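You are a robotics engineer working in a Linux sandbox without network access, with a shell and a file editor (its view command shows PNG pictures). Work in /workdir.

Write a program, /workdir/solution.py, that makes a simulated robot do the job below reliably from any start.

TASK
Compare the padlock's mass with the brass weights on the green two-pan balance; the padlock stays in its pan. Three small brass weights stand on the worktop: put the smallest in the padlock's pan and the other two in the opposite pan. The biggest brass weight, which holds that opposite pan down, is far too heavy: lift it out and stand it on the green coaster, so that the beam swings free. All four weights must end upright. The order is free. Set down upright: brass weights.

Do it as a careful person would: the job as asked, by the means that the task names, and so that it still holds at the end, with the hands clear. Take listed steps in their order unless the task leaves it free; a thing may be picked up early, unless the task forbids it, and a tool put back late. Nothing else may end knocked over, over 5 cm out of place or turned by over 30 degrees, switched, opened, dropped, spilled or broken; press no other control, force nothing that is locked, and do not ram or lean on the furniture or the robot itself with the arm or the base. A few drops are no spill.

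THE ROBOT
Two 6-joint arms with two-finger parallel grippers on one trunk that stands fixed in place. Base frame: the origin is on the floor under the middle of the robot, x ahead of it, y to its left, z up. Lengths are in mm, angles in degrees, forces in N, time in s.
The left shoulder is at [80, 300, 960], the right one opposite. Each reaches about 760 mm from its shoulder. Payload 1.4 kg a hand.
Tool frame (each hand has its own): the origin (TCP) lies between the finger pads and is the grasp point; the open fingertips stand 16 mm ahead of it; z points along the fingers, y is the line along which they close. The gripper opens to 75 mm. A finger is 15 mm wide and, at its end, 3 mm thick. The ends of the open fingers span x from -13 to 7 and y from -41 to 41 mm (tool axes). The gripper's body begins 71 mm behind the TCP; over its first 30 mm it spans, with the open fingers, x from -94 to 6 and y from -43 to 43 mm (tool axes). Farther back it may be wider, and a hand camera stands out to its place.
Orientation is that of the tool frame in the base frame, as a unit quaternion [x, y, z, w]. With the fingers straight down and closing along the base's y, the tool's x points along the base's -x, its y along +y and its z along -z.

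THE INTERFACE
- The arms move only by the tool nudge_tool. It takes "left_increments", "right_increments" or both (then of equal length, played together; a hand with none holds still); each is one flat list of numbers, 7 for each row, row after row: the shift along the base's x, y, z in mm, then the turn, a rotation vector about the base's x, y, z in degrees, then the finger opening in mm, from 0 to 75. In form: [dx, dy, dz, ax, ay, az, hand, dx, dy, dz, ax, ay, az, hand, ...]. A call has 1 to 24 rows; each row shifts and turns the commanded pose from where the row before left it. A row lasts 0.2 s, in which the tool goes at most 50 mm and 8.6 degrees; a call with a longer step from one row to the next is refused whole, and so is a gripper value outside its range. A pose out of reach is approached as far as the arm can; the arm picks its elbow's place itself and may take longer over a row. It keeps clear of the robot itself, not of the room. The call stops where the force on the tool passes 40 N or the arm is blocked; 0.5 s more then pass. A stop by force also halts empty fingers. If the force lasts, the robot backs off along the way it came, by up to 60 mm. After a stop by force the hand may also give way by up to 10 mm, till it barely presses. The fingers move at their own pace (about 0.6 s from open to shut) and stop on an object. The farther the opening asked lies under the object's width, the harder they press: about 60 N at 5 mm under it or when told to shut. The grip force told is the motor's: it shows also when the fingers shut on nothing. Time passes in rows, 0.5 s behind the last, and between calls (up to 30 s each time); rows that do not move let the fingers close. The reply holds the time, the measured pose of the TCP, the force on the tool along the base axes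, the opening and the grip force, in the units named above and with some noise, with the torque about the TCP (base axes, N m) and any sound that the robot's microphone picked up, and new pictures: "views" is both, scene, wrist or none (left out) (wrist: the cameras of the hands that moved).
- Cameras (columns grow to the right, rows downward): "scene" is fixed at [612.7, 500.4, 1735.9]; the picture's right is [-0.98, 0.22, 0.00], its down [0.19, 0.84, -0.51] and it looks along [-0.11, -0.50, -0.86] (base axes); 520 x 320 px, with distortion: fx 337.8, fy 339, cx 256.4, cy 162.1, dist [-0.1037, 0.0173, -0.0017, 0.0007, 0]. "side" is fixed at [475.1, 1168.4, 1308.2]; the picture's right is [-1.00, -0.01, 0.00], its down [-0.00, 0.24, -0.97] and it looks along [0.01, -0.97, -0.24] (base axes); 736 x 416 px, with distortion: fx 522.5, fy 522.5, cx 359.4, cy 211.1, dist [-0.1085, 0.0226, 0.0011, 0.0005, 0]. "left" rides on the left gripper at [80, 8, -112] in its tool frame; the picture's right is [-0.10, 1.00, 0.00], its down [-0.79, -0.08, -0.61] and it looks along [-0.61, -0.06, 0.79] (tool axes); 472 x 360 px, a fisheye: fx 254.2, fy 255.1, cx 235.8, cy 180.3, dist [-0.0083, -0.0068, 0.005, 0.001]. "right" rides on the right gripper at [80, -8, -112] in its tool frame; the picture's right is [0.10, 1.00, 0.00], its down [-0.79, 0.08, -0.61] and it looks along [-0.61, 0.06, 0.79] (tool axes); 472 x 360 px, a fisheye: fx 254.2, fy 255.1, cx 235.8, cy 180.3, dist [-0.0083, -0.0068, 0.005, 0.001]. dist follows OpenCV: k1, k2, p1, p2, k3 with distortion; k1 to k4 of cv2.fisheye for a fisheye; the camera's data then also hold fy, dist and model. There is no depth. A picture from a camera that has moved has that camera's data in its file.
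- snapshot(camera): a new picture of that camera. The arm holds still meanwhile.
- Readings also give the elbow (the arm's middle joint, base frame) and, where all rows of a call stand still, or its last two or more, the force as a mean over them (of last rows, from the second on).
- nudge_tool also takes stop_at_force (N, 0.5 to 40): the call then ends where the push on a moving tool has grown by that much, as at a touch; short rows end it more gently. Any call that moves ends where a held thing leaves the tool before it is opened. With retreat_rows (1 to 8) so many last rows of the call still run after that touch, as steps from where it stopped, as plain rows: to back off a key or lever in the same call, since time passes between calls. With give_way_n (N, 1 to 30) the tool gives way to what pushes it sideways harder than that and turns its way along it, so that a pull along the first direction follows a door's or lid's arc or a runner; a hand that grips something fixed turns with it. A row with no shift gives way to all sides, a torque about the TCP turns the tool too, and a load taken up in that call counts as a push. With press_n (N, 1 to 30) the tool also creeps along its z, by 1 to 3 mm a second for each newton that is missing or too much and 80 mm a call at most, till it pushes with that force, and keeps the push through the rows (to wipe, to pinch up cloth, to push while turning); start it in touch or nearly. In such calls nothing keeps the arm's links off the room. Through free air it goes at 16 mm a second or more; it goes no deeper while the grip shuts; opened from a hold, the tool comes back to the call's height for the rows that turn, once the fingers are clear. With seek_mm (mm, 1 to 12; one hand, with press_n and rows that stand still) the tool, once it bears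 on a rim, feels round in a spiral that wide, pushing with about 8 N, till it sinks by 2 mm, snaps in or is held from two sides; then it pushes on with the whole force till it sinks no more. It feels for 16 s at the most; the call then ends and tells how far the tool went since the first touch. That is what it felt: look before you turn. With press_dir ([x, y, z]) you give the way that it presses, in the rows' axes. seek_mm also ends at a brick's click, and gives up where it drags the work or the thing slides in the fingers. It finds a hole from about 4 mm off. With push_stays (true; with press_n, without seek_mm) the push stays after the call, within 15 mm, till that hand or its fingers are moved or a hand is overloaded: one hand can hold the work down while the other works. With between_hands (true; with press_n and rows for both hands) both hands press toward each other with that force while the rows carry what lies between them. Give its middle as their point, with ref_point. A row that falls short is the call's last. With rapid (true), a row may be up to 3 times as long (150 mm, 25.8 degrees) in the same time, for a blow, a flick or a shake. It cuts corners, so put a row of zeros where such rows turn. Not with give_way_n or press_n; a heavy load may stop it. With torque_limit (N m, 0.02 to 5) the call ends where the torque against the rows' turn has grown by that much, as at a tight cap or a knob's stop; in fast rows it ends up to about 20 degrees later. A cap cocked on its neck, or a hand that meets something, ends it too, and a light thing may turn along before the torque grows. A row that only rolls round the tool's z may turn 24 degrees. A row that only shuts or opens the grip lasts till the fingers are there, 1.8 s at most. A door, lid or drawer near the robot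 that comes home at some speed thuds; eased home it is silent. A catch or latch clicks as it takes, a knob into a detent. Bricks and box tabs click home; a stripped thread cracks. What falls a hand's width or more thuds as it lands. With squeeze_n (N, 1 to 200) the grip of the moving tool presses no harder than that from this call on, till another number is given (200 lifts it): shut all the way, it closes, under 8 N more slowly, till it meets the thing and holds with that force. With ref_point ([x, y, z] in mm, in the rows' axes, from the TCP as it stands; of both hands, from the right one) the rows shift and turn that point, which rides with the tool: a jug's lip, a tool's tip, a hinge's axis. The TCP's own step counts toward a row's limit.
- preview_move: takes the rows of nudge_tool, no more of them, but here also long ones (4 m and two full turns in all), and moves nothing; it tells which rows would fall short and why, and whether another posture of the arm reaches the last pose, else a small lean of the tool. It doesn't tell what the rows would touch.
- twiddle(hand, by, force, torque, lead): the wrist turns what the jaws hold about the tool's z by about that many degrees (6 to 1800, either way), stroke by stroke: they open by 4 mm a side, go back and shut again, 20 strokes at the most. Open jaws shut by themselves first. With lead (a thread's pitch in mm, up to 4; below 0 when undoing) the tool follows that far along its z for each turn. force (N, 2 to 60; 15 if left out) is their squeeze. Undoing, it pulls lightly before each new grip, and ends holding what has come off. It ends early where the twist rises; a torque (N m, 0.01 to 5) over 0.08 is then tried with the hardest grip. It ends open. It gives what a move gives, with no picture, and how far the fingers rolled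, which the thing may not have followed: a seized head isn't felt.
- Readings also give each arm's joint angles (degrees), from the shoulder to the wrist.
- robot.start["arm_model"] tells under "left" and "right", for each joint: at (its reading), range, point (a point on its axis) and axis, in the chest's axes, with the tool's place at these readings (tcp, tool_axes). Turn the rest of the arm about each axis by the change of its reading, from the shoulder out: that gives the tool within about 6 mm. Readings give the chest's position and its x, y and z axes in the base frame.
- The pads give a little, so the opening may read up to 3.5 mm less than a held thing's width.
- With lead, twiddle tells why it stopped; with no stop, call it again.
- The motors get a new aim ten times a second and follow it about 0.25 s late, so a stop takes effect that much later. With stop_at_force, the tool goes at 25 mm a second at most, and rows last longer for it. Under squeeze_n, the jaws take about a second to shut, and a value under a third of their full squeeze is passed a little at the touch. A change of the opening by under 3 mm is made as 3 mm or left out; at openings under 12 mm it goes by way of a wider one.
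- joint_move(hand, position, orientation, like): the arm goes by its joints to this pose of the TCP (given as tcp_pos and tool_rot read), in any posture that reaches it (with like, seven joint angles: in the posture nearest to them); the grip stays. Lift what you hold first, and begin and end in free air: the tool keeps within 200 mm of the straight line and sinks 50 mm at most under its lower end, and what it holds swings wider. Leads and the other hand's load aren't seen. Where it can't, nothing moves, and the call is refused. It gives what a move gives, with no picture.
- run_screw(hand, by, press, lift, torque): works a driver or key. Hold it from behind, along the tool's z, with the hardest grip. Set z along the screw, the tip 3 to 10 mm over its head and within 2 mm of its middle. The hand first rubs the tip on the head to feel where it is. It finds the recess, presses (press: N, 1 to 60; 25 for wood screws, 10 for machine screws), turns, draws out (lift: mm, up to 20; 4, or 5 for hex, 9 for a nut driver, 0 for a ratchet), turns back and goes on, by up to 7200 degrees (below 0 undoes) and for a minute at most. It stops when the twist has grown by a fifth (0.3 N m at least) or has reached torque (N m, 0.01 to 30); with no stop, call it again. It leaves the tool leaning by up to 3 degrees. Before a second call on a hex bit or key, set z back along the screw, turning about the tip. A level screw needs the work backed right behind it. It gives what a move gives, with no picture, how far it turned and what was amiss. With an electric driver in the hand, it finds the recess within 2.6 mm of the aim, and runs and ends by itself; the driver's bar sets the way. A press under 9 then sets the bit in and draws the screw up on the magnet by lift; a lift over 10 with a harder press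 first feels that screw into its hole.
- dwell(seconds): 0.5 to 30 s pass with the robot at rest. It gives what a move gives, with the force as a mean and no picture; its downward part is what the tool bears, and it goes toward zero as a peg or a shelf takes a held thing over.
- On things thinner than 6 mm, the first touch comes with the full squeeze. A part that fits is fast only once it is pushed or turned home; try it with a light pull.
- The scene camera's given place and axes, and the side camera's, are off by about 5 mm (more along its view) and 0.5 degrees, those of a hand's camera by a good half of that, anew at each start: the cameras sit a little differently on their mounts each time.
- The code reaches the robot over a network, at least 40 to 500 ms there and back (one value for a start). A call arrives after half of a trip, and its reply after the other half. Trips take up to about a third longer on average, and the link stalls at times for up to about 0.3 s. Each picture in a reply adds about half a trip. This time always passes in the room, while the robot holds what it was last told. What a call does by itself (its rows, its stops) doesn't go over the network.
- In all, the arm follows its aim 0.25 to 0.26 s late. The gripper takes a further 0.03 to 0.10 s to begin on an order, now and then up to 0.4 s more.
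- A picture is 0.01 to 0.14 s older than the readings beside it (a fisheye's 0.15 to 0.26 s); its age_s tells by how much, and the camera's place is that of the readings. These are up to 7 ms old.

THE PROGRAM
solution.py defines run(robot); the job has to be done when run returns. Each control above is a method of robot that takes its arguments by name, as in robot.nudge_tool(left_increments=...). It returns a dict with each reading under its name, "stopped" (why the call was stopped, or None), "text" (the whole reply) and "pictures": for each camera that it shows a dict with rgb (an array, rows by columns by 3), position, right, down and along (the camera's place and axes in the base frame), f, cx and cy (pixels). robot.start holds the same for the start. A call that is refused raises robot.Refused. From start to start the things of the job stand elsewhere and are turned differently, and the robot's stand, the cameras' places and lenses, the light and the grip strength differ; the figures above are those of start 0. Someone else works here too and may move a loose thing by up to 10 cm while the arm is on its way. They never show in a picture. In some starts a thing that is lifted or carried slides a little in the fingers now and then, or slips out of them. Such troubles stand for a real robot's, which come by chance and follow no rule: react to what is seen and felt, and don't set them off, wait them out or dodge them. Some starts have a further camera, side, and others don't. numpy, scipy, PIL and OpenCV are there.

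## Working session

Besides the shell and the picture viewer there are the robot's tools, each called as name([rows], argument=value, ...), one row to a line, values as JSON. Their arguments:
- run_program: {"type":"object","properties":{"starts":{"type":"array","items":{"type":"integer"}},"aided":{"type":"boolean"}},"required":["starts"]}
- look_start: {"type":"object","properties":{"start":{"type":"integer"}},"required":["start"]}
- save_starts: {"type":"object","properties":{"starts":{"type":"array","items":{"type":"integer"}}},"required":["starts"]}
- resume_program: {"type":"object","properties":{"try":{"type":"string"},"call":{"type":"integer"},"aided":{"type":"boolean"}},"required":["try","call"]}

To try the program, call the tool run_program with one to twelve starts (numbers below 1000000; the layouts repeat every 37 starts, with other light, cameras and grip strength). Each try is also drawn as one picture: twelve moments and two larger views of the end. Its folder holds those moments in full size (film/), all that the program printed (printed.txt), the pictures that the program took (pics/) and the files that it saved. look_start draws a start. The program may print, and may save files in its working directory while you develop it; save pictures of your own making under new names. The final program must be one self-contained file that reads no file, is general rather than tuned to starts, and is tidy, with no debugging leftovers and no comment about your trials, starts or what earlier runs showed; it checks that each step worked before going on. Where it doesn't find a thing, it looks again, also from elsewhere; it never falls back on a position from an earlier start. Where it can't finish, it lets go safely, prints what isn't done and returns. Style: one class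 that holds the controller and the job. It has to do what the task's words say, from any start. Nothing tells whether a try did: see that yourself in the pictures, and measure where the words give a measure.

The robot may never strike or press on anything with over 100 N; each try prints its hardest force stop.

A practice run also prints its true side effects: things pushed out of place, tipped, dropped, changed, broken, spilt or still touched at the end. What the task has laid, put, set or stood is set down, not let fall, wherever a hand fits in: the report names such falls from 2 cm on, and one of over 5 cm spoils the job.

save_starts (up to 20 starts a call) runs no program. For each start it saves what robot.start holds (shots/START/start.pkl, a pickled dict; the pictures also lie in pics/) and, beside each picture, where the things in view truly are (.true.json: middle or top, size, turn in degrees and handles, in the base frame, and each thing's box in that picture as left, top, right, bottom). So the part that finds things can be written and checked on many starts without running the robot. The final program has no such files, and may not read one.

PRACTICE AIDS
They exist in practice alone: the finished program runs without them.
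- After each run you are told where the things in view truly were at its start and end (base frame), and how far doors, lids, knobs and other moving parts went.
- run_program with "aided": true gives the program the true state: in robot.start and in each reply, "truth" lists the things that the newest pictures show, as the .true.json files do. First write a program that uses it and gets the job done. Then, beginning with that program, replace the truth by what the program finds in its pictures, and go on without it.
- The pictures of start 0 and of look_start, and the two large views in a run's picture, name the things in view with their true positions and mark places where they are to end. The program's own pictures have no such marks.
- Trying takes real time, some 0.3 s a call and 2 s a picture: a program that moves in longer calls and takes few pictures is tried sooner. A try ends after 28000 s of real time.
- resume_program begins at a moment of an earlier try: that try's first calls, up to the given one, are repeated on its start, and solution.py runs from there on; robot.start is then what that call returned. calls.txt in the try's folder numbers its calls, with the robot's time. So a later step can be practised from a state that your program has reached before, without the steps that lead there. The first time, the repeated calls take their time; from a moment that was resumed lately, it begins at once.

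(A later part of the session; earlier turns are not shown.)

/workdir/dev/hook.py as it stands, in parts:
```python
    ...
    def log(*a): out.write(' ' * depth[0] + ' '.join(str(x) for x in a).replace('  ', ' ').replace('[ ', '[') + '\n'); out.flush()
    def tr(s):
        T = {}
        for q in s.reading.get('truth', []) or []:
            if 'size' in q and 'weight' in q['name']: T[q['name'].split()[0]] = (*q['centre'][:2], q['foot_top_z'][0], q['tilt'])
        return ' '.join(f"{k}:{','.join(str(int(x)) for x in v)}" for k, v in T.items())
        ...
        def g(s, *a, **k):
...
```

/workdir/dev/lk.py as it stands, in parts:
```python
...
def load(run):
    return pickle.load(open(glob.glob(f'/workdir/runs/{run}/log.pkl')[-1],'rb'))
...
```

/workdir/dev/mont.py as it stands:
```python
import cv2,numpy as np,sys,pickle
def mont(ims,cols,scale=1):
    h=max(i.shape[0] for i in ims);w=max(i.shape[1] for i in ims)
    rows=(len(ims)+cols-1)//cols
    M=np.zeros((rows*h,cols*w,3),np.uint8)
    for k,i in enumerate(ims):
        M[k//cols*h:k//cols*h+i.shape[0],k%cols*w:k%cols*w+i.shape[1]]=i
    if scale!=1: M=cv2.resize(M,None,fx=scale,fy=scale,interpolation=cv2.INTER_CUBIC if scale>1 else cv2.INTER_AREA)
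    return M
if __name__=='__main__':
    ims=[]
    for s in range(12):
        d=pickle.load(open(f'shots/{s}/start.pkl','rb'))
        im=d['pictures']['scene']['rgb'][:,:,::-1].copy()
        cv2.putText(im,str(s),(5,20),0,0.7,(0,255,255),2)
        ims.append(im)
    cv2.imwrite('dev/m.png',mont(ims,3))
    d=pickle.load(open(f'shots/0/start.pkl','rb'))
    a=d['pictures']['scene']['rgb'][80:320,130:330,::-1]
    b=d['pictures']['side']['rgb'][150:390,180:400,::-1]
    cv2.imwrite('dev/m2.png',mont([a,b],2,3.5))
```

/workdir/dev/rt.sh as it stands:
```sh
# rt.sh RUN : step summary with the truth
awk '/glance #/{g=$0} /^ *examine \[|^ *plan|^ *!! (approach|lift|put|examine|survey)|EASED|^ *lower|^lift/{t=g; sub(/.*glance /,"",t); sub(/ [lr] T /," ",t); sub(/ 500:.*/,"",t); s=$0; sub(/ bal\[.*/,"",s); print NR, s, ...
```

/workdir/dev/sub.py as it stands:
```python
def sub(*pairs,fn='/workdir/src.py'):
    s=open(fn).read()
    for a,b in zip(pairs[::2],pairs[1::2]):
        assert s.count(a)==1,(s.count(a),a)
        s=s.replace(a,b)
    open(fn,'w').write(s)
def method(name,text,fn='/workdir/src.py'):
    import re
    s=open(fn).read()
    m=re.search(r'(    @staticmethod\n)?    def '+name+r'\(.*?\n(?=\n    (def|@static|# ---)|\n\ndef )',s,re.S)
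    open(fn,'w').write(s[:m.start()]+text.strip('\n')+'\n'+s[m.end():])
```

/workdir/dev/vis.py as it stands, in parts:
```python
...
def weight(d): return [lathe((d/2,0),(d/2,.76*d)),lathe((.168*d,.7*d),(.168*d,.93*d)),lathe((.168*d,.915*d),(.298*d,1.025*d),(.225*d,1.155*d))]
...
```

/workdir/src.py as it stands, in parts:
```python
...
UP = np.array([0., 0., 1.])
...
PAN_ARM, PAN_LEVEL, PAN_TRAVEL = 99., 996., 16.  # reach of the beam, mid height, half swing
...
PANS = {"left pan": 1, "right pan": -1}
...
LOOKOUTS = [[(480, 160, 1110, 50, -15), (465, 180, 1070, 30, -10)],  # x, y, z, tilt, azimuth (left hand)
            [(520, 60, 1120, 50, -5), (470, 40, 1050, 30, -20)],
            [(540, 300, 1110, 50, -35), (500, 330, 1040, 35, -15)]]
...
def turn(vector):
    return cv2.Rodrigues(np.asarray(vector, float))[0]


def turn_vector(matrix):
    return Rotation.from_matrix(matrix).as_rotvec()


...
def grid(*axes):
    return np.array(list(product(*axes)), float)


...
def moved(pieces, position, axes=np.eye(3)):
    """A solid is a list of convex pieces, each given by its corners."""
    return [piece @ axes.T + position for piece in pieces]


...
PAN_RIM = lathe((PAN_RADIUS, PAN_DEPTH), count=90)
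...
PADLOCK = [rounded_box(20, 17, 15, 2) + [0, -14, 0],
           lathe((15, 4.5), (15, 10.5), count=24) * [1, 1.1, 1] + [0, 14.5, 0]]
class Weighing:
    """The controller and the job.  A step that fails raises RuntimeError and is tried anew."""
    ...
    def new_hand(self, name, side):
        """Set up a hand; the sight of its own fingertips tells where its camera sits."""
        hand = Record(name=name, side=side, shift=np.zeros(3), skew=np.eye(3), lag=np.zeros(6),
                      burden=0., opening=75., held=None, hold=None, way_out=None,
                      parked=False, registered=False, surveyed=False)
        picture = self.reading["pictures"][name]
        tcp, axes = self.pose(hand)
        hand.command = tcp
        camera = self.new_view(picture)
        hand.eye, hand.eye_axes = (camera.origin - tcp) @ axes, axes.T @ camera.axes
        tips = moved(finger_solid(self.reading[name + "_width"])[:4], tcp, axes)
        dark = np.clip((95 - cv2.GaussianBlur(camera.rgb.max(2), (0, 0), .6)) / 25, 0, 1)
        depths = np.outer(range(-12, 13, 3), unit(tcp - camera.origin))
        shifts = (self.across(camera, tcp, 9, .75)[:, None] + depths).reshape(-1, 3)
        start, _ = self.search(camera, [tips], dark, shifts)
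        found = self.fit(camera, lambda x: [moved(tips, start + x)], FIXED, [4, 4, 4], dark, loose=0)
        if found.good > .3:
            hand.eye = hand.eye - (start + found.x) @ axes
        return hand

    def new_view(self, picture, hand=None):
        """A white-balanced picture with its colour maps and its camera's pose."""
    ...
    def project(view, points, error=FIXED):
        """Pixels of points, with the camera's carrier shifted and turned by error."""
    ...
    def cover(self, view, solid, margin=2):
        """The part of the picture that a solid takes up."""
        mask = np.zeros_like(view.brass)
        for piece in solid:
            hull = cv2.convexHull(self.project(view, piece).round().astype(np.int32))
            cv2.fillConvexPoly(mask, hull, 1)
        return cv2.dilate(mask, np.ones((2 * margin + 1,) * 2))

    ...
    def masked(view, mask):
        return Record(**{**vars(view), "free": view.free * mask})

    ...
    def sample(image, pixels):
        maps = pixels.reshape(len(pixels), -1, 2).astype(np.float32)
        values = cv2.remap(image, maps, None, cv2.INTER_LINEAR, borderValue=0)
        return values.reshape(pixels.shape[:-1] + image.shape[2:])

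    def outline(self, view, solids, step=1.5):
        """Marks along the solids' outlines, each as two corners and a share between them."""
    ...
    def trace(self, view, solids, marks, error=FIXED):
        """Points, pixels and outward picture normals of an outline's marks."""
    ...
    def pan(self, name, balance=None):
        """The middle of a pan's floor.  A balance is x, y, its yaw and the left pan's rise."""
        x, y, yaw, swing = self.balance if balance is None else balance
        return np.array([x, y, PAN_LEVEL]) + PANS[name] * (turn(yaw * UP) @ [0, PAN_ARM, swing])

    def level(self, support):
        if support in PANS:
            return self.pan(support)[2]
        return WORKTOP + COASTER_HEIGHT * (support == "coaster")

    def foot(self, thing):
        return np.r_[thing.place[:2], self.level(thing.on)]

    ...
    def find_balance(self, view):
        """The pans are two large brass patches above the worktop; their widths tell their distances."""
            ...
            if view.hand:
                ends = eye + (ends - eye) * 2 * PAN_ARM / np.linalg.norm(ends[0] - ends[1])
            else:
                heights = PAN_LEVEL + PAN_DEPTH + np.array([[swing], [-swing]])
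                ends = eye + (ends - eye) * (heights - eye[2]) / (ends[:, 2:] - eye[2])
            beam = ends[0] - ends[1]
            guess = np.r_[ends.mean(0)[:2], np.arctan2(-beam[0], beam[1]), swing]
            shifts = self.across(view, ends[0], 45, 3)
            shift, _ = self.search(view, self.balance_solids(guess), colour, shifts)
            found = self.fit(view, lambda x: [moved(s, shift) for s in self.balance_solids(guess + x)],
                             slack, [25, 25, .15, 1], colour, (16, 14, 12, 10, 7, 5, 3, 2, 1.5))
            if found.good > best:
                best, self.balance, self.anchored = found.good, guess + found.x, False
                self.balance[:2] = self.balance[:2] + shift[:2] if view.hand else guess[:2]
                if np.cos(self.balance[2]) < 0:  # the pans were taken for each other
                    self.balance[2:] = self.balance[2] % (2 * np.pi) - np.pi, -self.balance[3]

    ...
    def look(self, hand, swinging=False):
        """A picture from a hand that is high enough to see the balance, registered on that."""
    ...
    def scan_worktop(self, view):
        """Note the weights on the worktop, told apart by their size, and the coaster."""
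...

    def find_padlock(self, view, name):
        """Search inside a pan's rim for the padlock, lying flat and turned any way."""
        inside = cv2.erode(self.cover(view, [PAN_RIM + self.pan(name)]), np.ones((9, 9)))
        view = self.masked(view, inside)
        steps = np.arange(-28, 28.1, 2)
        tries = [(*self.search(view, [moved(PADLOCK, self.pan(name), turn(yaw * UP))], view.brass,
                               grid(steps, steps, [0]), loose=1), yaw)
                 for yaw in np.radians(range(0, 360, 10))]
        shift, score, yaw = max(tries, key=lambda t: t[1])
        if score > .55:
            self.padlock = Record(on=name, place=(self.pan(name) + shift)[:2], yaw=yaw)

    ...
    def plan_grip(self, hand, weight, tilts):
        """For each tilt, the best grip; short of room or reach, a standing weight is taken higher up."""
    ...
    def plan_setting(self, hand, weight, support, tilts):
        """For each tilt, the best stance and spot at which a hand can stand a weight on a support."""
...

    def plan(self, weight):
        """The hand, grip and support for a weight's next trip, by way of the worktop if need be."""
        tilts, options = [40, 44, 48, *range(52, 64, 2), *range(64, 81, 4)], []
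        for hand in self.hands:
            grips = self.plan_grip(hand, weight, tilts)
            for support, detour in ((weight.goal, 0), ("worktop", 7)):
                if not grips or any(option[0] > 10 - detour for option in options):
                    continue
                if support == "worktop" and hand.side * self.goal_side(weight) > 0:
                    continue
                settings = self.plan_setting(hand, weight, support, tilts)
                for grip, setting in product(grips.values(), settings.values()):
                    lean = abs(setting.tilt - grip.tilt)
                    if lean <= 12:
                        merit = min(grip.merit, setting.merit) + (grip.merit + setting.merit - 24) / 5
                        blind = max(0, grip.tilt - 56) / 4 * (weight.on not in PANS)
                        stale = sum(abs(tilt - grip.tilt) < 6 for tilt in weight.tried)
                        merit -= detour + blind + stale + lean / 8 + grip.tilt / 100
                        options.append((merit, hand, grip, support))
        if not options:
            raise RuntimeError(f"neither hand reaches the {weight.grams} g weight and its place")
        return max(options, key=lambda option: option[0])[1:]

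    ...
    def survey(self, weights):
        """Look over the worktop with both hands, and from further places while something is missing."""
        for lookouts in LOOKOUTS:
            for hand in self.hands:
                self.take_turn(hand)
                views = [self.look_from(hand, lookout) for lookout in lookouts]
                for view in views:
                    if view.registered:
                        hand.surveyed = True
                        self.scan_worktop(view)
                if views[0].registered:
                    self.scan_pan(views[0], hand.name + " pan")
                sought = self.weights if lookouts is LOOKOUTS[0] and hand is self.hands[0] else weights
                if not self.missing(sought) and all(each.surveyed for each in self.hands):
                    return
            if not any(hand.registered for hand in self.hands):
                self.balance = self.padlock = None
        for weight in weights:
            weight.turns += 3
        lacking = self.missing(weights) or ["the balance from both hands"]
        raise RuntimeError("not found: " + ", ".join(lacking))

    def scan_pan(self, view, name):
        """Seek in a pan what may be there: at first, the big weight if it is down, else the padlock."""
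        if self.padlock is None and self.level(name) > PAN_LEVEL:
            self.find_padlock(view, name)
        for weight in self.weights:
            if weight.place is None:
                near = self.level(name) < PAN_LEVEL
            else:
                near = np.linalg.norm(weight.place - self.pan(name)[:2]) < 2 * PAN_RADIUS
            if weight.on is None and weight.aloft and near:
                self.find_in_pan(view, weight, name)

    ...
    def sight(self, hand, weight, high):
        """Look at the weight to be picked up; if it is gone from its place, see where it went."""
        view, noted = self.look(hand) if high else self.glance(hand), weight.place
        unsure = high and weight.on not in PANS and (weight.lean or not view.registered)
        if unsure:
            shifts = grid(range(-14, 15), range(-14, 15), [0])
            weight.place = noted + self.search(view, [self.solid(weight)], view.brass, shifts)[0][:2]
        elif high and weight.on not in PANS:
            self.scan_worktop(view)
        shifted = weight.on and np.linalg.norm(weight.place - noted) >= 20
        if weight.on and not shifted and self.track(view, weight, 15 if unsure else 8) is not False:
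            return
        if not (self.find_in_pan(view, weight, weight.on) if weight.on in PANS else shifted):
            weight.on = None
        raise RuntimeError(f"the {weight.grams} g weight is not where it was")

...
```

```bash
cd /workdir && sh dev/rt.sh 039_start406 | cut -c1-160; sed -n 18,75p runs/039_start405/log.txt | grep -v -E "^ *(move|#)" | cut -c1-170
```

```text
31 plan 500 right t64 az1 sl0.5 m11.1 coaster | #12 20:612,25,900,0 100:598,-150,900,0 50:566,-98,900,0
65 lift right 500 | #31 20:612,25,900,0 100:598,-150,900,0 50:566,-98,900,0
89 lower [544.8 166.4 934.5] | #40 20:612,25,900,0 100:598,-150,900,0 50:566,-98,900,0
103 plan 20 left t54 az13 sl0.5 m4.3 left pan | #51 20:612,25,900,0 100:598,-150,900,0 50:566,-98,900,0
131 lift left 20 | #64 20:612,25,900,0 100:598,-150,900,0 50:566,-98,900,0
157 lower [653.5 58.8 996.5] | #73 20:639,71,1017,1 100:598,-150,900,0 50:566,-98,900,0
172 plan 100 right t56 az3 sl0.5 m7.6 right pan | #84 20:659,55,980,0 100:598,-150,900,0 50:566,-98,900,0
200 lift right 100 | #97 20:659,55,980,0 100:598,-150,900,0 50:566,-98,900,0
212 !! put ('the 100 g weight slipped out') | #101 20:659,55,980,0 100:581,-154,951,1 50:566,-98,900,0
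248 examine [0.45, 0.15, 0.13, 0.48] [576.4 -140.2] lean126 b20 | #117 20:659,55,980,0 100:576,-133,895,90 50:565,-93,900,0
249 plan_righting 100 right t56 az17 sl0.5 m3.8 | #117 20:659,55,980,0 100:576,-133,895,90 50:565,-93,900,0
257 !! approach ('the 100 g weight is not where it was') | #120 20:659,55,980,0 100:576,-133,895,90 50:565,-93,900,0
293 examine [0.49, 0.17, 0.18, 0.48] [576.6 -140.1] lean126 b20 | #135 20:659,55,980,0 100:576,-133,895,90 50:565,-93,900,0
294 plan_righting 100 right t48 az17 sl0.5 m4.5 | #135 20:659,55,980,0 100:576,-133,895,90 50:565,-93,900,0
302 !! approach ('the 100 g weight is not where it was') | #138 20:659,55,980,0 100:576,-133,895,90 50:565,-93,900,0
338 examine [0.47, 0.15, 0.15, 0.48] [576.6 -140.5] lean126 b20 | #153 20:659,55,980,0 100:576,-133,895,90 50:565,-93,900,0
339 plan_righting 100 right t56 az17 sl0.5 m4.8 | #153 20:659,55,980,0 100:576,-133,895,90 50:565,-93,900,0
347 !! approach ('the 100 g weight is not where it was') | #156 20:659,55,980,0 100:576,-133,895,90 50:565,-93,900,0
348 plan 50 right t56 az22 sl0.5 m11.8 right pan | #156 20:659,55,980,0 100:576,-133,895,90 50:565,-93,900,0
374 lift right 50 | #168 20:659,55,980,0 100:574,-134,897,90 50:565,-93,900,0
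400 lower [693. -177.9 1028.9] | #177 20:659,55,980,0 100:574,-135,897,90 50:671,-176,1047,2
424 examine [0.48, 0.18, 0.38, 0.47] [577.6 -139.3] lean90 b280 | #191 20:659,55,980,0 100:574,-135,897,90 50:697,-171,1012,0
425 plan_righting 100 left t56 az-52 sl0.5 m-2.2 | #191 20:659,55,980,0 100:574,-135,897,90 50:697,-171,1012,0
452 lift left 100 | #204 20:659,55,980,0 100:574,-135,897,90 50:697,-171,1012,0
476 lower [539.9 325.3 926.7] | #213 20:659,55,980,0 100:538,328,937,59 50:697,-171,1012,0
496 examine [0.44, 0.04, 0.01, 0.02] [552.1 330.7] lean90 b0 | #226 20:659,55,980,0 100:548,330,897,90 50:697,-171,1012,0
497 plan_righting 100 left t16 az4 sl0.5 m11.6 | #226 20:659,55,980,0 100:548,330,897,90 50:697,-171,1012,0
517 lift left 100 | #235 20:659,55,980,0 100:548,330,897,90 50:697,-171,1012,0
522 !! lift ('the 100 g weight slipped out') | #235 20:659,55,980,0 100:548,330,897,90 50:697,-171,1012,0
548 examine [0.44, 0.0, 0.0, 0.01] [658.2 341.5] lean0 b0 | #250 20:659,55,980,0 100:637,337,900,0 50:697,-171,1012,0
549 plan 100 left t40 az4 sl0.5 m11.8 worktop | #250 20:659,55,980,0 100:637,337,900,0 50:697,-171,1012,0
557 !! approach ('the 100 g weight is not where it was') | #253 20:659,55,980,0 100:731,370,900,0 50:697,-171,1012,0
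569 plan 100 left t56 az6 sl0.5 m4.5 worktop | #257 20:659,55,980,0 100:731,370,900,0 50:697,-171,1012,0
589 lift left 100 | #266 20:659,55,980,0 100:731,370,900,0 50:697,-171,1012,0
611 lower [525.6 4.5 919.9] | #274 20:659,55,980,0 100:525,8,944,1 50:697,-171,1012,0
624 plan 100 right t48 az32 sl0.5 m11.8 right pan | #284 20:659,55,980,0 100:529,3,900,0 50:697,-171,1012,0
652 lift right 100 | #297 20:659,55,980,0 100:529,3,900,0 50:697,-171,1012,0
676 lower [659.4 -160.6 1031.9] | #305 20:659,55,980,0 100:635,-161,1051,8 50:697,-171,1012,0
 glance #10 r T 20:522,-85,900,0 100:655,-235,900,0 50:555,13,900,0 500:700,-99,980,0
 look #10 r True 0.67/6 sh[-5.6 -1.6 14.1] sk[-0.2 -2.5 3.3] sw15.7
 glance #12 r T 20:522,-85,900,0 100:655,-235,900,0 50:555,13,900,0 500:700,-99,980,0
 look #12 r True 0.64/1 sh[-1.9 0.1 10.4] sk[-0.4 -2.5 3.2] sw15.7
 scan_worktop [0.91, 1.0, 1.0] 500:None 20:worktop[525.6 -92.1] 100:worktop[659.7 -242.9] 50:worktop[558.  8.3] c[554.4 311.5]
 scan_worktop [0.95, 1.0, 1.0, 1.0] 500:None 20:worktop[525.6 -90.7] 100:worktop[659.9 -243. ] 50:worktop[558.4  7.9] c[554.7 311.4]
 find_in_pan True [0.79] 500 [706.1 -104.3]
plan 500 right t68 az5 sl0.5 m9.9 worktop bal[686.1 -5.3  0.  15.7]
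approach right 500
 glance #15 r T 20:522,-85,900,0 100:655,-235,900,0 50:555,13,900,0 500:670,-103,980,0
 look #15 r True 0.57/1 sh[-3.8 -2.5 10.5] sk[-0.7 -2.2 3.6] sw15.7
 track True [0.49] 500 [701.3 -101.6] shz17.0
 glance #17 r T 20:522,-85,900,0 100:655,-235,900,0 50:555,13,900,0 500:670,-103,980,0
 track False [0.25] 500 [701.3 -101.6] shz17.0
 find_in_pan False [0.38] 500 [701.3 -101.6]
 !! approach RuntimeError('the 500 g weight is not where it was')
survey 500
 glance #21 l T 20:522,-85,900,0 100:655,-235,900,0 50:555,13,900,0 500:670,-103,980,0
 look #21 l True 0.52/6 sh[-1.1 0. -5.6] sk[1.4 3. 3.2] sw16.0
 glance #23 l T 20:522,-85,900,0 100:655,-235,900,0 50:555,13,900,0 500:670,-103,980,0
 look #23 l True 0.56/1 sh[-1.1 -2.3 -1.9] sk[1.8 3. 3. ] sw16.0
 scan_worktop [0.97, 0.95, 0.93] 500:None 20:worktop[524.9 -91.5] 100:worktop[659.3 -240.6] 50:worktop[557.4  7.1] c[554.7 311.4]
 scan_worktop [0.96, 1.0, 0.94, 0.87] 500:None 20:worktop[525.3 -91.5] 100:worktop[659.6 -241.2] 50:worktop[557.9  7.3] c[551.5 310.3]
 glance #26 r T 20:522,-85,900,0 100:655,-235,900,0 50:555,13,900,0 500:670,-103,980,0
 look #26 r True 0.62/6 sh[-4.9 -2. 13.3] sk[-0.2 -2.4 3.3] sw15.8
 glance #28 r T 20:522,-85,900,0 100:655,-235,900,0 50:555,13,900,0 500:670,-103,980,0
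 look #28 r True 0.64/1 sh[-2. -0. 10.6] sk[-0.3 -2.4 3.2] sw15.8
 scan_worktop [0.93, 1.0, 1.0] 500:None 20:worktop[525.3 -91.5] 100:worktop[659.7 -242.9] 50:worktop[558.  8.2] c[554.4 311.9]
 scan_worktop [0.93, 1.0, 1.0, 1.0] 500:None 20:worktop[525.6 -90.5] 100:worktop[660. -243.] 50:worktop[558.5  8.1] c[554.9 312.1]
 find_in_pan True [0.81] 500 [673.2 -109.3]
plan 500 left t80 az-34 sl0.5 m5.2 coaster bal[686.1 -5.3  0.  15.8]
approach left 500
```

View /workdir/runs/038_start406/film.png

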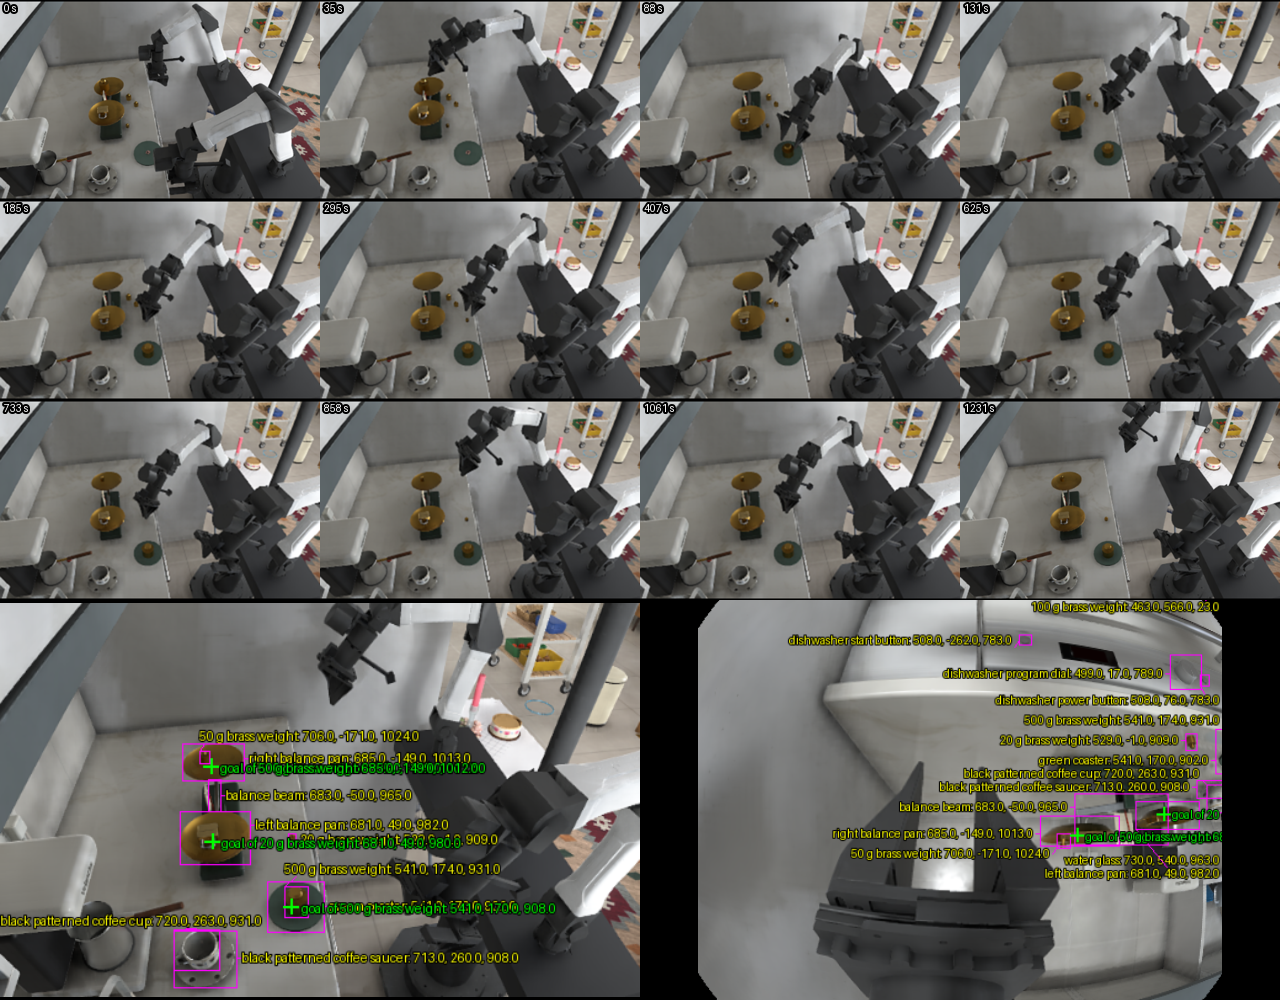

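```bash
cd /workdir && cat runs/038_start406/pics/000_right.json | tr -d ' \n' | cut -c1-700; echo; ls runs/038_start406/pics/*.png | sed 's/.*pics.//; s/.png//; s/_left/l/; s/_right/r/' | head -60 | tr '\n' ' '; echo; cat dev/mkrep.py | head -30; cat dev/lk.py; sed -n 1,17p runs/039_start406/log.txt | grep -v -E "^ *(move|#)" | cut -c1-160
```

```text
{"position":[317.6,-307.7,995.2],"right":[-0.1059,0.9943,0.006],"down":[0.7885,0.0803,0.6098],"along":[0.6058,0.0693,-0.7926],"f":254.2,"cx":235.8,"cy":180.3,"fy":255.1,"dist":[-0.0083,-0.0068,0.005,0.001],"model":"fisheye","age_s":0.179}

000l 000r 000_scene 000_side 007l 009l 014r 016r 021r 023r 026r 028r 032r 037r 041r 043r 056r 063r 065r 068r 070r 075r 078r 080r 083r 096r 100r 102r 105r 107r 113r 118r 124r 126r 129r 140r 144r 146r 148r 150r 156r 163r 167r 169r 172r 184r 188r 191r 193r 195r 197r 202r 204r 206r 216r 219r 222r 224r 226r 229r 
"""mkrep.py RUN first last opening squeeze : raw replay of sends with another grip"""
import sys,pickle,numpy as np
am,cp,S=pickle.load(open(f'/workdir/runs/{sys.argv[1]}/sends.pkl','rb'))
a,b=int(sys.argv[2]),int(sys.argv[3]);op=float(sys.argv[4]);sq=float(sys.argv[5])
calls=[(n,[round(float(v),4) for s in st for v in (*s[:3],*np.degrees(s[3:]),op)]) for N,n,st,*_ in S if a<=N<=b]
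open('/workdir/solution.py','w').write(f'''
CALLS={calls!r}
def run(robot):
    for k,(n,rows) in enumerate(CALLS):
        o=dict(squeeze_n={sq}) if {sq} and k==0 else {{}}
        r=robot.nudge_tool(**{{n+"_increments":rows}},**o)
        print(r["t"],r[n+"_tcp_pos"],r[n+"_width"],r[n+"_finger_force"],r["stopped"])
        if r["stopped"]: break
    r=robot.nudge_tool(**{{n+"_increments":[0,0,0,0,0,0,{op}]*10}},views="both")
    print([(q["name"],q["centre"],q["tilt"]) for q in r["truth"] if "weight" in q["name"] and "size" in q])
''')
"""lk.py RUN cols scale crop call... : montage of looks with the noted models drawn"""
import sys,glob,pickle,numpy as np,cv2
sys.path.insert(0,'/workdir');sys.path.insert(0,'/workdir/dev');from src import *;from mont import mont
np.set_printoptions(precision=1,suppress=True,linewidth=170)
def load(run):
    return pickle.load(open(glob.glob(f'/workdir/runs/{run}/log.pkl')[-1],'rb'))
def state(D,n):
    import copy
    start,L=D;_,name,rep,vs=[l for l in L if l[0]==n][0]
    j=Weighing.__new__(Weighing);vars(j).update(copy.deepcopy(vs));j.robot=Record(start=start);j.reading=rep;j.send=lambda *a,**k:None
    return j,[h for h in j.hands if h.name==name][0]
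def pic(j,v,sols,S,box=None):
    im=cv2.resize(np.clip(v.rgb[:,:,::-1],0,255).astype(np.uint8),None,fx=S,fy=S,interpolation=cv2.INTER_CUBIC)
    for sol in sols:
        for p in j.trace(v,[sol],j.outline(v,[sol],3))[1]: cv2.circle(im,tuple(((p+.5)*S).astype(int)),1,(0,255,0),-1)
    im=im[::-1,::-1]
    if box: im=im[int(box[1]*S):int(box[3]*S),int(box[0]*S):int(box[2]*S)]
    return im.copy()
if __name__=='__main__':
    D=load(sys.argv[1]);S=float(sys.argv[3]);box=eval(sys.argv[4]);ims=[]
    for n in map(int,sys.argv[5:]):
        j,h=state(D,n);v=j.look(h,False)
        sols=j.balance_solids(j.balance)+[moved(weight_solid(w.size),j.foot(w)) for w in j.weights if w.on not in(None,'hand')]
        if h.held: sols.append(moved(j.load(h),v.origin,v.axes))
        im=pic(j,v,sols,S,box);cv2.putText(im,str(n),(5,18),0,.6,(0,255,255),1);ims.append(im)
    cv2.imwrite('/workdir/dev/m.png',mont(ims,int(sys.argv[2])))
survey 500
 glance #5 l T 20:612,25,900,0 100:598,-150,900,0 50:566,-98,900,0 500:700,-149,980,0
 look #5 l True 0.52/6 sh[0. 0. 4.9] sk[-0.1 -0.2 4.2] sw16.0
 glance #7 l T 20:612,25,900,0 100:598,-150,900,0 50:566,-98,900,0 500:700,-149,980,0
 look #7 l True 0.52/1 sh[0.9 -0.4 5.4] sk[0.4 -0.1 4.2] sw16.0
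 scan_worktop [0.3, 0.92] 500:None 20:worktop[617.5 21.8] 100:None 50:None cNone
 scan_worktop [0.97, 0.24, 0.89] 500:None 20:worktop[617.9 22.5] 100:None 50:None c[546.4 169.6]
```

```bash
cd /workdir && cat > dev/rep.py <<'E'
"""offline readings from the pictures of an unlogged run; start taken from a logged run of the same start"""
import sys,glob,json,pickle,numpy as np,cv2
sys.path.insert(0,'/workdir');sys.path.insert(0,'/workdir/dev');from src import *
from mont import mont
from lk import pic
np.set_printoptions(precision=1,suppress=True,linewidth=170)
def cam(p): return np.array(p['position'],float),np.array([p['right'],p['down'],p['along']]).T
def setup(run,logged):
    start=pickle.load(open(f'/workdir/runs/{logged}/log.pkl','rb'))[0]
    j=Weighing(Record(start=start));j.send=lambda *a,**k:None;j.run_=run
    return j
def feed(j,n,width=75):
    f=glob.glob(f'/workdir/runs/{j.run_}/pics/{n:03d}_*.json')[0];name=f.split('_')[-1][:-5]
    p=json.load(open(f));p['rgb']=cv2.imread(f[:-4]+'png')[:,:,::-1]
    s=j.robot.start;o0,A0=cam(s['pictures'][name]);T0=Rotation.from_quat(s[name+'_tool_rot']).as_matrix()
    o,A=cam(p);T=Rotation.from_matrix(A@A0.T@T0).as_matrix();tcp=o-T@T0.T@(o0-s[name+'_tcp_pos'])
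    j.reading={**j.reading,name+'_tcp_pos':tcp,name+'_tool_rot':Rotation.from_matrix(T).as_quat(),name+'_width':width,'pictures':{name:p}}
    return [h for h in j.hands if h.name==name][0]
def first(j,ns):
    for name in ('scene','side'):
        if j.balance is None and name in j.robot.start['pictures']: j.find_balance(j.new_view(j.robot.start['pictures'][name]))
    for pair in (ns[:2],ns[2:]):
        V=[]
        for k,n in enumerate(pair):
            h=feed(j,n);h.registered=False;V.append(j.look(h,k==0))
        for v in V:
            if v.registered: j.scan_worktop(v)
        j.scan_pan(V[0],h.name+' pan');print(h.name,[v.registered for v in V],h.shift,np.degrees(turn_vector(h.skew)))
    for w in j.weights: w.goal={500:'coaster',20:'left pan'}.get(w.grams,'right pan')
    print(j.balance,j.padlock,j.coaster,[(w.on,w.place) for w in j.weights])
def nums(run): return [int(f.split('/')[-1][:3]) for f in sorted(glob.glob(f'/workdir/runs/{run}/pics/*.json')) if '000_' not in f]
E
cat > dev/q4.py <<'E'
from rep import *
j=setup('038_start406','039_start406');first(j,nums(j.run_)[:4])
j.weights[0].on='coaster';j.weights[0].place=j.coaster;j.balance[3]=-16
w=j.weights[1];tilts=[40,44,48,*range(52,64,2),*range(64,81,4)]
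for p in (w.place,np.array([532.,0])):
  w.place=p
  for h in j.hands:
    print(p,h.name,'grip',{t:round(g.merit) for t,g in j.plan_grip(h,w,tilts).items()})
    print('   set',{t:round(g.merit) for t,g in j.plan_setting(h,w,'left pan',tilts).items()})
  r=j.plan(w);print(r[0].name,r[2])
E
cd dev && python q4.py; grep -m2 "choose_setting" ../runs/039_start406/log.txt; python - <<'E'
import pickle
L=pickle.load(open('/workdir/runs/039_start406/log.pkl','rb'))[1];print(L[6][3]['padlock'],L[6][3]['balance'])
E
```

```text
left [True, True] [ 1.6 -0.3  5.8] [0.3 0.1 4.3]
right [True, True] [1.6 0.8 9.3] [ 3.  -2.  -0.2]
[688.2 -54.1   0.   16. ] namespace(on='left pan', place=array([688.1,  44.9]), yaw=np.float64(1.0471975511965976)) [549.  171.1] [('right pan', array([ 707.9, -153.3])), ('worktop', array([617.6,  21.6])), ('worktop', array([ 603. , -153.7])), ('worktop', array([ 571.1, -101.3]))]
[617.6  21.6] left grip {40: -7, 44: -4, 48: -2, 52: 0, 54: 1, 56: 3, 58: 0, 60: -3, 62: -6, 64: -8}
   set {54: -2, 56: -1, 58: -1, 60: -1, 62: -1, 64: -1, 68: -1, 72: -1, 76: -1, 80: -3}
[617.6  21.6] right grip {48: -2, 52: 3, 54: 4, 56: 1, 58: -3, 60: -5, 62: -8, 64: -9}
   set {68: -1, 72: -1, 76: -1, 80: -3, 64: -1}
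right worktop
[532.   0.] left grip {40: 12, 44: 12, 48: 12, 52: 12, 54: 12, 56: 12, 58: 12, 60: 12, 62: 12, 64: 12, 68: 12, 72: 12, 76: 12, 80: 12}
   set {54: -2, 56: -1, 58: -1, 60: -1, 62: -1, 64: -1, 68: -1, 72: -1, 76: -1, 80: -3}
[532.   0.] right grip {40: 12, 44: 12, 48: 12, 52: 12, 54: 12, 56: 12, 58: 12, 60: 12, 62: 12, 64: 12, 68: 12, 72: 12, 76: 12, 80: 12}
   set {68: -1, 72: -1, 76: -1, 80: -3, 64: -1}
right worktop
 choose_setting t64 az32 sl0.5 m11.1 [549.2 171.1]
 choose_setting t60 az44 sl0.5 m11.8 [546.3 167.9]
namespace(on='left pan', place=array([704.56523578,  41.10078111]), yaw=np.float64(5.585053606381854)) [ 6.88700185e+02 -5.38991269e+01  1.36312287e-03  1.59736900e+01]
```

```bash
cd /workdir/dev && cat > q5.py <<'E'
from rep import *
j=setup('038_start406','039_start406');N=nums(j.run_);first(j,N[:4])
ims=[]
for n in N[:4]:
    h=feed(j,n);h.registered=False;v=j.look(h);c=j.project(v,j.pan('left pan'));x,y=472-c[0],360-c[1]
    good=Record(on='left pan',place=np.array([704,41.]),yaw=5.585)
    for sols in ([],[moved(PADLOCK,j.foot(p),turn(p.yaw*UP)) for p in (j.padlock,)]):
        ims.append(cv2.resize(pic(j,v,sols,3,(max(0,x-55),max(0,y-40),max(0,x-55)+110,max(0,y-40)+80)),(330,240)))
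cv2.imwrite('m.png',mont(ims[::2]+ims[1::2],4))
E
python q5.py >/dev/null
```

```text
(no output)
```

View /workdir/dev/m.png

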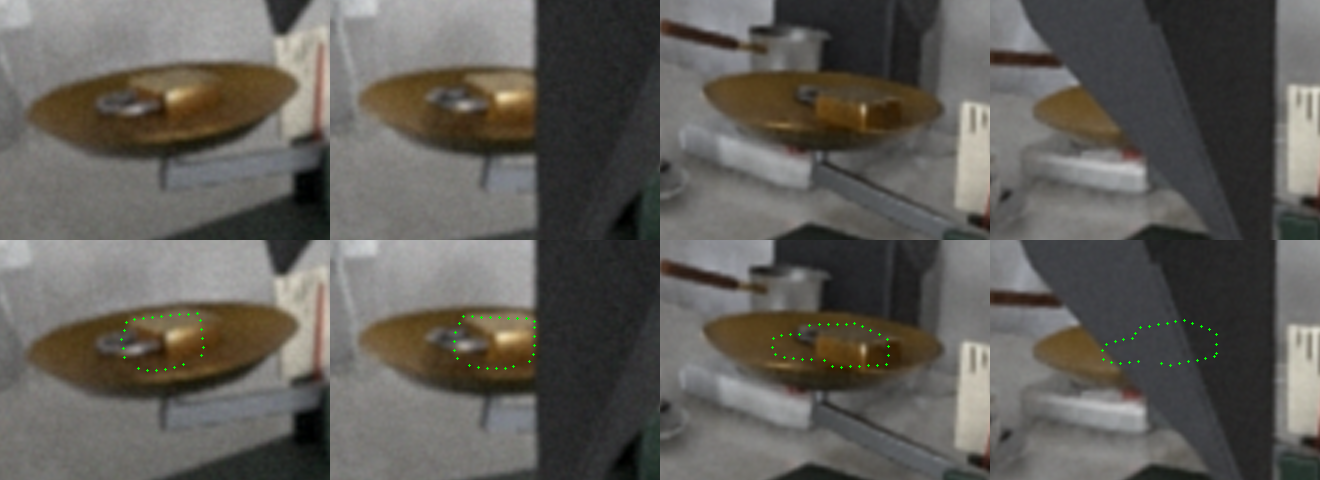

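```bash
cd /workdir/dev && cat > padset.py <<'E'
"""cache the registered first four views of every logged run"""
from rep import *
from lk import state
import os
S={}
for f in sorted(glob.glob('/workdir/runs/0[123]*/log.pkl')):
    run=f.split('/')[3]
    if run<'019': continue
    try: start,L=pickle.load(open(f,'rb'))
    except Exception: continue
    if len(L)<5 or start['t']>0: continue
    j=Weighing(Record(start=start));j.send=lambda *a,**k:None;V=[]
    for name in ('scene','side'):
        if j.balance is None and name in start['pictures']: j.find_balance(j.new_view(start['pictures'][name]))
    for k,(n,name,rep,vs) in enumerate(L[:4]):
        j.reading=rep;h=[h for h in j.hands if h.name==name][0];h.registered=False
        v=j.look(h,k%2==0)
        if k%2==0: v.hand=None;V.append(v)
    S[run]=(j.balance,V)
j=setup('038_start406','039_start406');N=nums(j.run_);first(j,N[:4]);V=[]
for n in N[:4:2]:
    h=feed(j,n);h.registered=False;v=j.look(h);v.hand=None;V.append(v)
S['038_start406']=(j.balance,V)
for b,V in S.values():
    for v in V: v.green=None;v.rgb=v.rgb.astype(np.float16);v.brass=v.brass.astype(np.float16);v.free=v.free.astype(np.float16)
pickle.dump(S,open('padset.pkl','wb'));print(len(S))
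E
timeout 570 python padset.py | tail -1; ls -la padset.pkl
```

```text
60
-rw-r--r-- 1 agent agent 203990012 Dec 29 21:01 padset.pkl
```

```bash
cd /workdir/dev && cat > pad2.py <<'E'
from rep import *
S=pickle.load(open('padset.pkl','rb'));j=Weighing.__new__(Weighing)
steps=np.arange(-28,28.1,2);G=grid(steps,steps,[0]);Y=np.radians(range(0,360,10))
a=np.linspace(0,np.pi,7);SH=np.vstack([np.c_[11.5*np.cos(a),16+11.5*np.sin(a),np.full(7,9)],grid([-11.5,11.5],[7,12],[9])])
BO=grid([-14,0,14],[-26,-14,-3],[14])
def maps(v):
    v=Record(**{**vars(v),'rgb':v.rgb.astype(np.float32),'brass':v.brass.astype(np.float32),'free':v.free.astype(np.float32)})
    m=j.pan('left pan');v=j.masked(v,cv2.erode(j.cover(v,[PAN_RIM+m]),np.ones((9,9))));E=[];C=[]
    for yaw in Y:
        R=turn(yaw*UP);sol=[moved(PADLOCK,m,R)]
        points,_,normals=j.trace(v,sol,j.outline(v,sol,2.));px=j.project(v,points[:,None]+G)
        i,o=px-1.3*normals[:,None],px+1.3*normals[:,None]
        E.append((np.minimum(np.linalg.norm(j.sample(v.rgb,i)-j.sample(v.rgb,o),axis=2)/30,1)*j.sample(v.free,o)).mean(0))
        steel=(1-v.brass)*v.free
        C.append([j.sample(steel,j.project(v,(P@R.T+m)[:,None]+G)).mean(0) for P in (SH,BO)])
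    return np.array(E),np.array(C)
out={}
for run,(b,V) in S.items():
    j.balance=b;out[run]=[maps(v) if v.registered else None for v in V]
pickle.dump(out,open('pad2.pkl','wb'))
E
timeout 570 python pad2.py; cat > pad3.py <<'E'
from rep import *
O=pickle.load(open('pad2.pkl','rb'));steps=np.arange(-28,28.1,2);G=grid(steps,steps,[0])
def rep(name,f):
    R=[]
    for run,M in O.items():
        s=f(M);y,k=np.unravel_index(s.argmax(),s.shape);R.append((*G[k,:2],(y*10+180)%360-180,s.max()))
    R=np.array(R);med=np.median(R,0);bad=(np.linalg.norm(R[:,:2]-med[:2],axis=1)>8)|(abs(R[:,2]-med[2])>25)
    print(name,'med',med.round(2),'bad',bad.sum(),'min score',R[:,3].min().round(2),'sd',R[~bad].std(0)[:3],R[bad].round(1).tolist()[:5])
for w in (0,.2,.4,.7):
    sc=lambda m:m[0]+w*(m[1][:,0]-m[1][:,1])
    rep(f'w{w} left',lambda M:sc(M[0]))
    rep(f'w{w} right',lambda M:sc(M[1]))
    rep(f'w{w} both',lambda M:(sc(M[0])+sc(M[1]))/2)
E
python pad3.py 2>&1 | cut -c1-230
```

```text
w0 left med [ 14.   -2.  -10.    0.8] bad 4 min score 0.68 sd [1.5 1.2 6.5] [[28.0, -12.0, 170.0, 0.7], [14.0, -4.0, -40.0, 0.7], [16.0, -4.0, -40.0, 0.8], [16.0, -4.0, -40.0, 0.8]]
w0 right med [ 20.    4.  -10.    0.6] bad 52 min score 0.46 sd [1.7 1.4 4.8] [[26.0, 22.0, -40.0, 0.5], [-10.0, -12.0, 130.0, 0.5], [-6.0, -10.0, 130.0, 0.6], [26.0, 18.0, -50.0, 0.6], [-28.0, -22.0, 120.0, 0.5]]
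w0 both med [ 14.   -2.  -10.    0.6] bad 0 min score 0.53 sd [1.1 1.2 6.2] []
w0.2 left med [ 14.   -2.  -10.    0.8] bad 2 min score 0.7 sd [1.5 1.2 5.9] [[28.0, -12.0, 170.0, 0.7], [16.0, -4.0, -40.0, 0.8]]
w0.2 right med [28.  14.  90.   0.6] bad 19 min score 0.49 sd [0.  2.2 5.5] [[28.0, 6.0, 40.0, 0.6], [28.0, 10.0, 60.0, 0.6], [28.0, 6.0, 40.0, 0.6], [20.0, 4.0, 0.0, 0.6], [28.0, 6.0, 40.0, 0.7]]
w0.2 both med [ 14.   -2.  -10.    0.7] bad 0 min score 0.56 sd [1.3 1.3 5. ] []
w0.4 left med [ 14.   -2.  -10.    0.9] bad 2 min score 0.75 sd [1.3 1.3 5.1] [[28.0, -12.0, 170.0, 0.8], [4.0, 2.0, -50.0, 1.0]]
w0.4 right med [28.  16.  90.   0.8] bad 3 min score 0.6 sd [0.3 2.2 6.2] [[28.0, 8.0, 50.0, 0.8], [28.0, 6.0, 50.0, 0.8], [28.0, 6.0, 40.0, 0.6]]
w0.4 both med [16.   0.   0.   0.7] bad 28 min score 0.61 sd [1.2 1.5 5.2] [[28.0, 18.0, 100.0, 0.7], [28.0, 18.0, 100.0, 0.7], [28.0, 18.0, 100.0, 0.8], [28.0, 14.0, 90.0, 0.7], [28.0, 14.0, 90.0, 0.7]]
w0.7 left med [ 24.  20. 110.   1.] bad 47 min score 0.91 sd [1.7 1.5 7.5] [[12.0, -2.0, -10.0, 1.1], [14.0, -2.0, -10.0, 1.0], [26.0, 28.0, 150.0, 1.0], [14.0, -2.0, -10.0, 1.0], [14.0, -2.0, -10.0, 1.1]]
w0.7 right med [28. 16. 90.  1.] bad 3 min score 0.78 sd [0.  2.2 6.3] [[28.0, 16.0, -160.0, 0.8], [12.0, 28.0, -140.0, 0.8], [28.0, 6.0, 50.0, 1.1]]
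w0.7 both med [ 28.   18.  100.    0.9] bad 3 min score 0.82 sd [0.3 1.9 9. ] [[28.0, 24.0, 130.0, 1.0], [26.0, 28.0, 170.0, 1.0], [28.0, 24.0, 130.0, 1.0]]
```

```bash
cd /workdir && python - <<'E'
import sys; sys.path.insert(0,'dev')
from sub import *
method('search','''
    def scores(self, view, solids, colour, shifts, loose):
        """How well the solids' outlines are seen at each of these shifts."""
        points, _, normals = self.trace(view, solids, self.outline(view, solids, 2.))
        every = slice(None, None, 1 + len(points) // 250)
        pixels = self.project(view, points[every, None] + shifts)
        inner, outer = pixels - 1.3 * normals[every, None], pixels + 1.3 * normals[every, None]
        contrast = np.linalg.norm(self.sample(view.rgb, inner) - self.sample(view.rgb, outer), axis=2)
        ending = np.clip(self.sample(colour, inner) - self.sample(colour, outer), loose, 1)
        return (np.minimum(contrast / 30, 1) * ending * self.sample(view.free, outer)).mean(0)

    def search(self, view, solids, colour, shifts, loose=0.):
        """The shift of the solids at which their outlines are best seen."""
        return shifts[self.scores(view, solids, colour, shifts, loose).argmax()]
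''')
method('find_padlock','''
    def find_padlock(self, views):
        """Search the raised pan, in several views at once, for the padlock lying flat and turned any way."""
        name, steps = max(PANS, key=self.level), np.arange(-28, 28.1, 2)
        middle, shifts, yaws = self.pan(name), grid(steps, steps, [0]), np.radians(range(0, 360, 10))
        scores = []
        for view in views:
            inside = self.masked(view, cv2.erode(self.cover(view, [PAN_RIM + middle]), np.ones((9, 9))))
            scores.append([self.scores(inside, [moved(PADLOCK, middle, turn(yaw * UP))], view.brass, shifts, 1)
                           for yaw in yaws])
        yaw, shift = np.unravel_index(np.sum(scores, axis=0).argmax(), (len(yaws), len(shifts)))
        if np.max(scores, axis=0)[yaw, shift] > .55:
            self.padlock = Record(on=name, place=(middle + shifts[shift])[:2], yaw=yaws[yaw])
''')
s=open('src.py').read()
s=s.replace('start, _ = self.search(','start = self.search(').replace('shift, _ = self.search(','shift = self.search(').replace('view.brass, shifts)[0][:2]','view.brass, shifts)[:2]')
open('src.py','w').write(s)
sub('''        for lookouts in LOOKOUTS:
            for hand in self.hands:
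''','''        high_views = []
        for lookouts in LOOKOUTS:
            for hand in self.hands:
''',
'''                    self.scan_pan(views[0], hand.name + " pan")
''','''                    self.scan_pan(views[0], hand.name + " pan")
                    high_views.append(views[0])
                    if self.padlock is None and len(high_views) > 1:
                        self.find_padlock(high_views)
''',
'''                self.balance = self.padlock = None
''','''                self.balance, self.padlock, high_views = None, None, []
''',
'''        """Seek in a pan what may be there: at first, the big weight if it is down, else the padlock."""
        if self.padlock is None and self.level(name) > PAN_LEVEL:
            self.find_padlock(view, name)
''','''        """Seek in a pan the lost weights that were last near it; at first, the big one if it is down."""
''')
method('plan','''
    def plan(self, weight):
        """The hand, grip and support for a weight's next trip, by way of the worktop if need be."""
        tilts, trips = [40, 44, 48, *range(52, 64, 2), *range(64, 81, 4)], []
        grips = [self.plan_grip(hand, weight, tilts) for hand in self.hands]
        settings = [self.plan_setting(hand, weight, weight.goal, tilts) for hand in self.hands]
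        for hand, own_grips, own_settings in zip(self.hands, grips, settings):
            trips += self.trips(hand, weight, own_grips, own_settings)
        for hand, own_grips, onward in zip(self.hands, grips, settings[::-1]):
            most = max([setting.merit for setting in onward.values()], default=-np.inf) - DETOUR
            if own_grips and onward and all(trip[0] < most for trip in trips):
                handovers = self.plan_setting(hand, weight, "worktop", tilts)
                trips += [(min(merit - DETOUR, most), *rest)
                          for merit, *rest in self.trips(hand, weight, own_grips, handovers)]
        if not trips:
            raise RuntimeError(f"neither hand reaches the {weight.grams} g weight and its place")
        return max(trips, key=lambda trip: trip[0])[1:]
''')
E
grep -n "self.search(" src.py | cut -c1-130; sed -n 75,125p runs/039_start405/log.txt | grep -E "track|find_in|plan|!!|^lift|glance" | cut -c1-130 | sed 's/20:.*500:/500:/' | head -24
```

```text
139:        start = self.search(camera, [tips], dark, shifts)
399:            shift = self.search(view, self.balance_solids(guess), colour, shifts)
419:                shift = self.search(view, self.balance_solids(guess), colour, shifts)
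554:        shift = self.search(view, [moved(weight_solid(weight.size), middle)], view.brass, shifts, loose=.7)
601:        shift = self.search(view, [solid], view.brass, self.across(view, foot, 9, .75), loose)
625:        shift = self.search(own, model(np.zeros(4), 0), view.brass, shifts, .4)
1104:            weight.place = noted + self.search(view, [self.solid(weight)], view.brass, shifts)[:2]
 glance #32 l T 500:670,-103,980,0
 track False [0.14] 500 [673.2 -109.3] shz-1.9
 find_in_pan False [0.26] 500 [673.2 -109.3]
 !! approach RuntimeError('the 500 g weight is not where it was')
 glance #34 l T 500:670,-103,980,0
 glance #36 l T 500:670,-103,980,0
 glance #39 r T 500:670,-103,980,0
 glance #41 r T 500:670,-103,980,0
 find_in_pan True [0.51] 500 [668.2 -110.6]
plan 500 right t60 az17 sl0.5 m11.7 worktop bal[686.1 -5.3  0.  15.7]
 glance #44 r T 500:670,-103,980,0
 track True [0.72] 500 [676. -108.5] shz11.5
 glance #46 r T 500:670,-103,980,0
 track True [0.74] 500 [675.2 -108. ] shz10.4
 glance #48 r T 500:670,-103,980,0
 track True [0.81] 500 [674.4 -108.7] shz9.9
```

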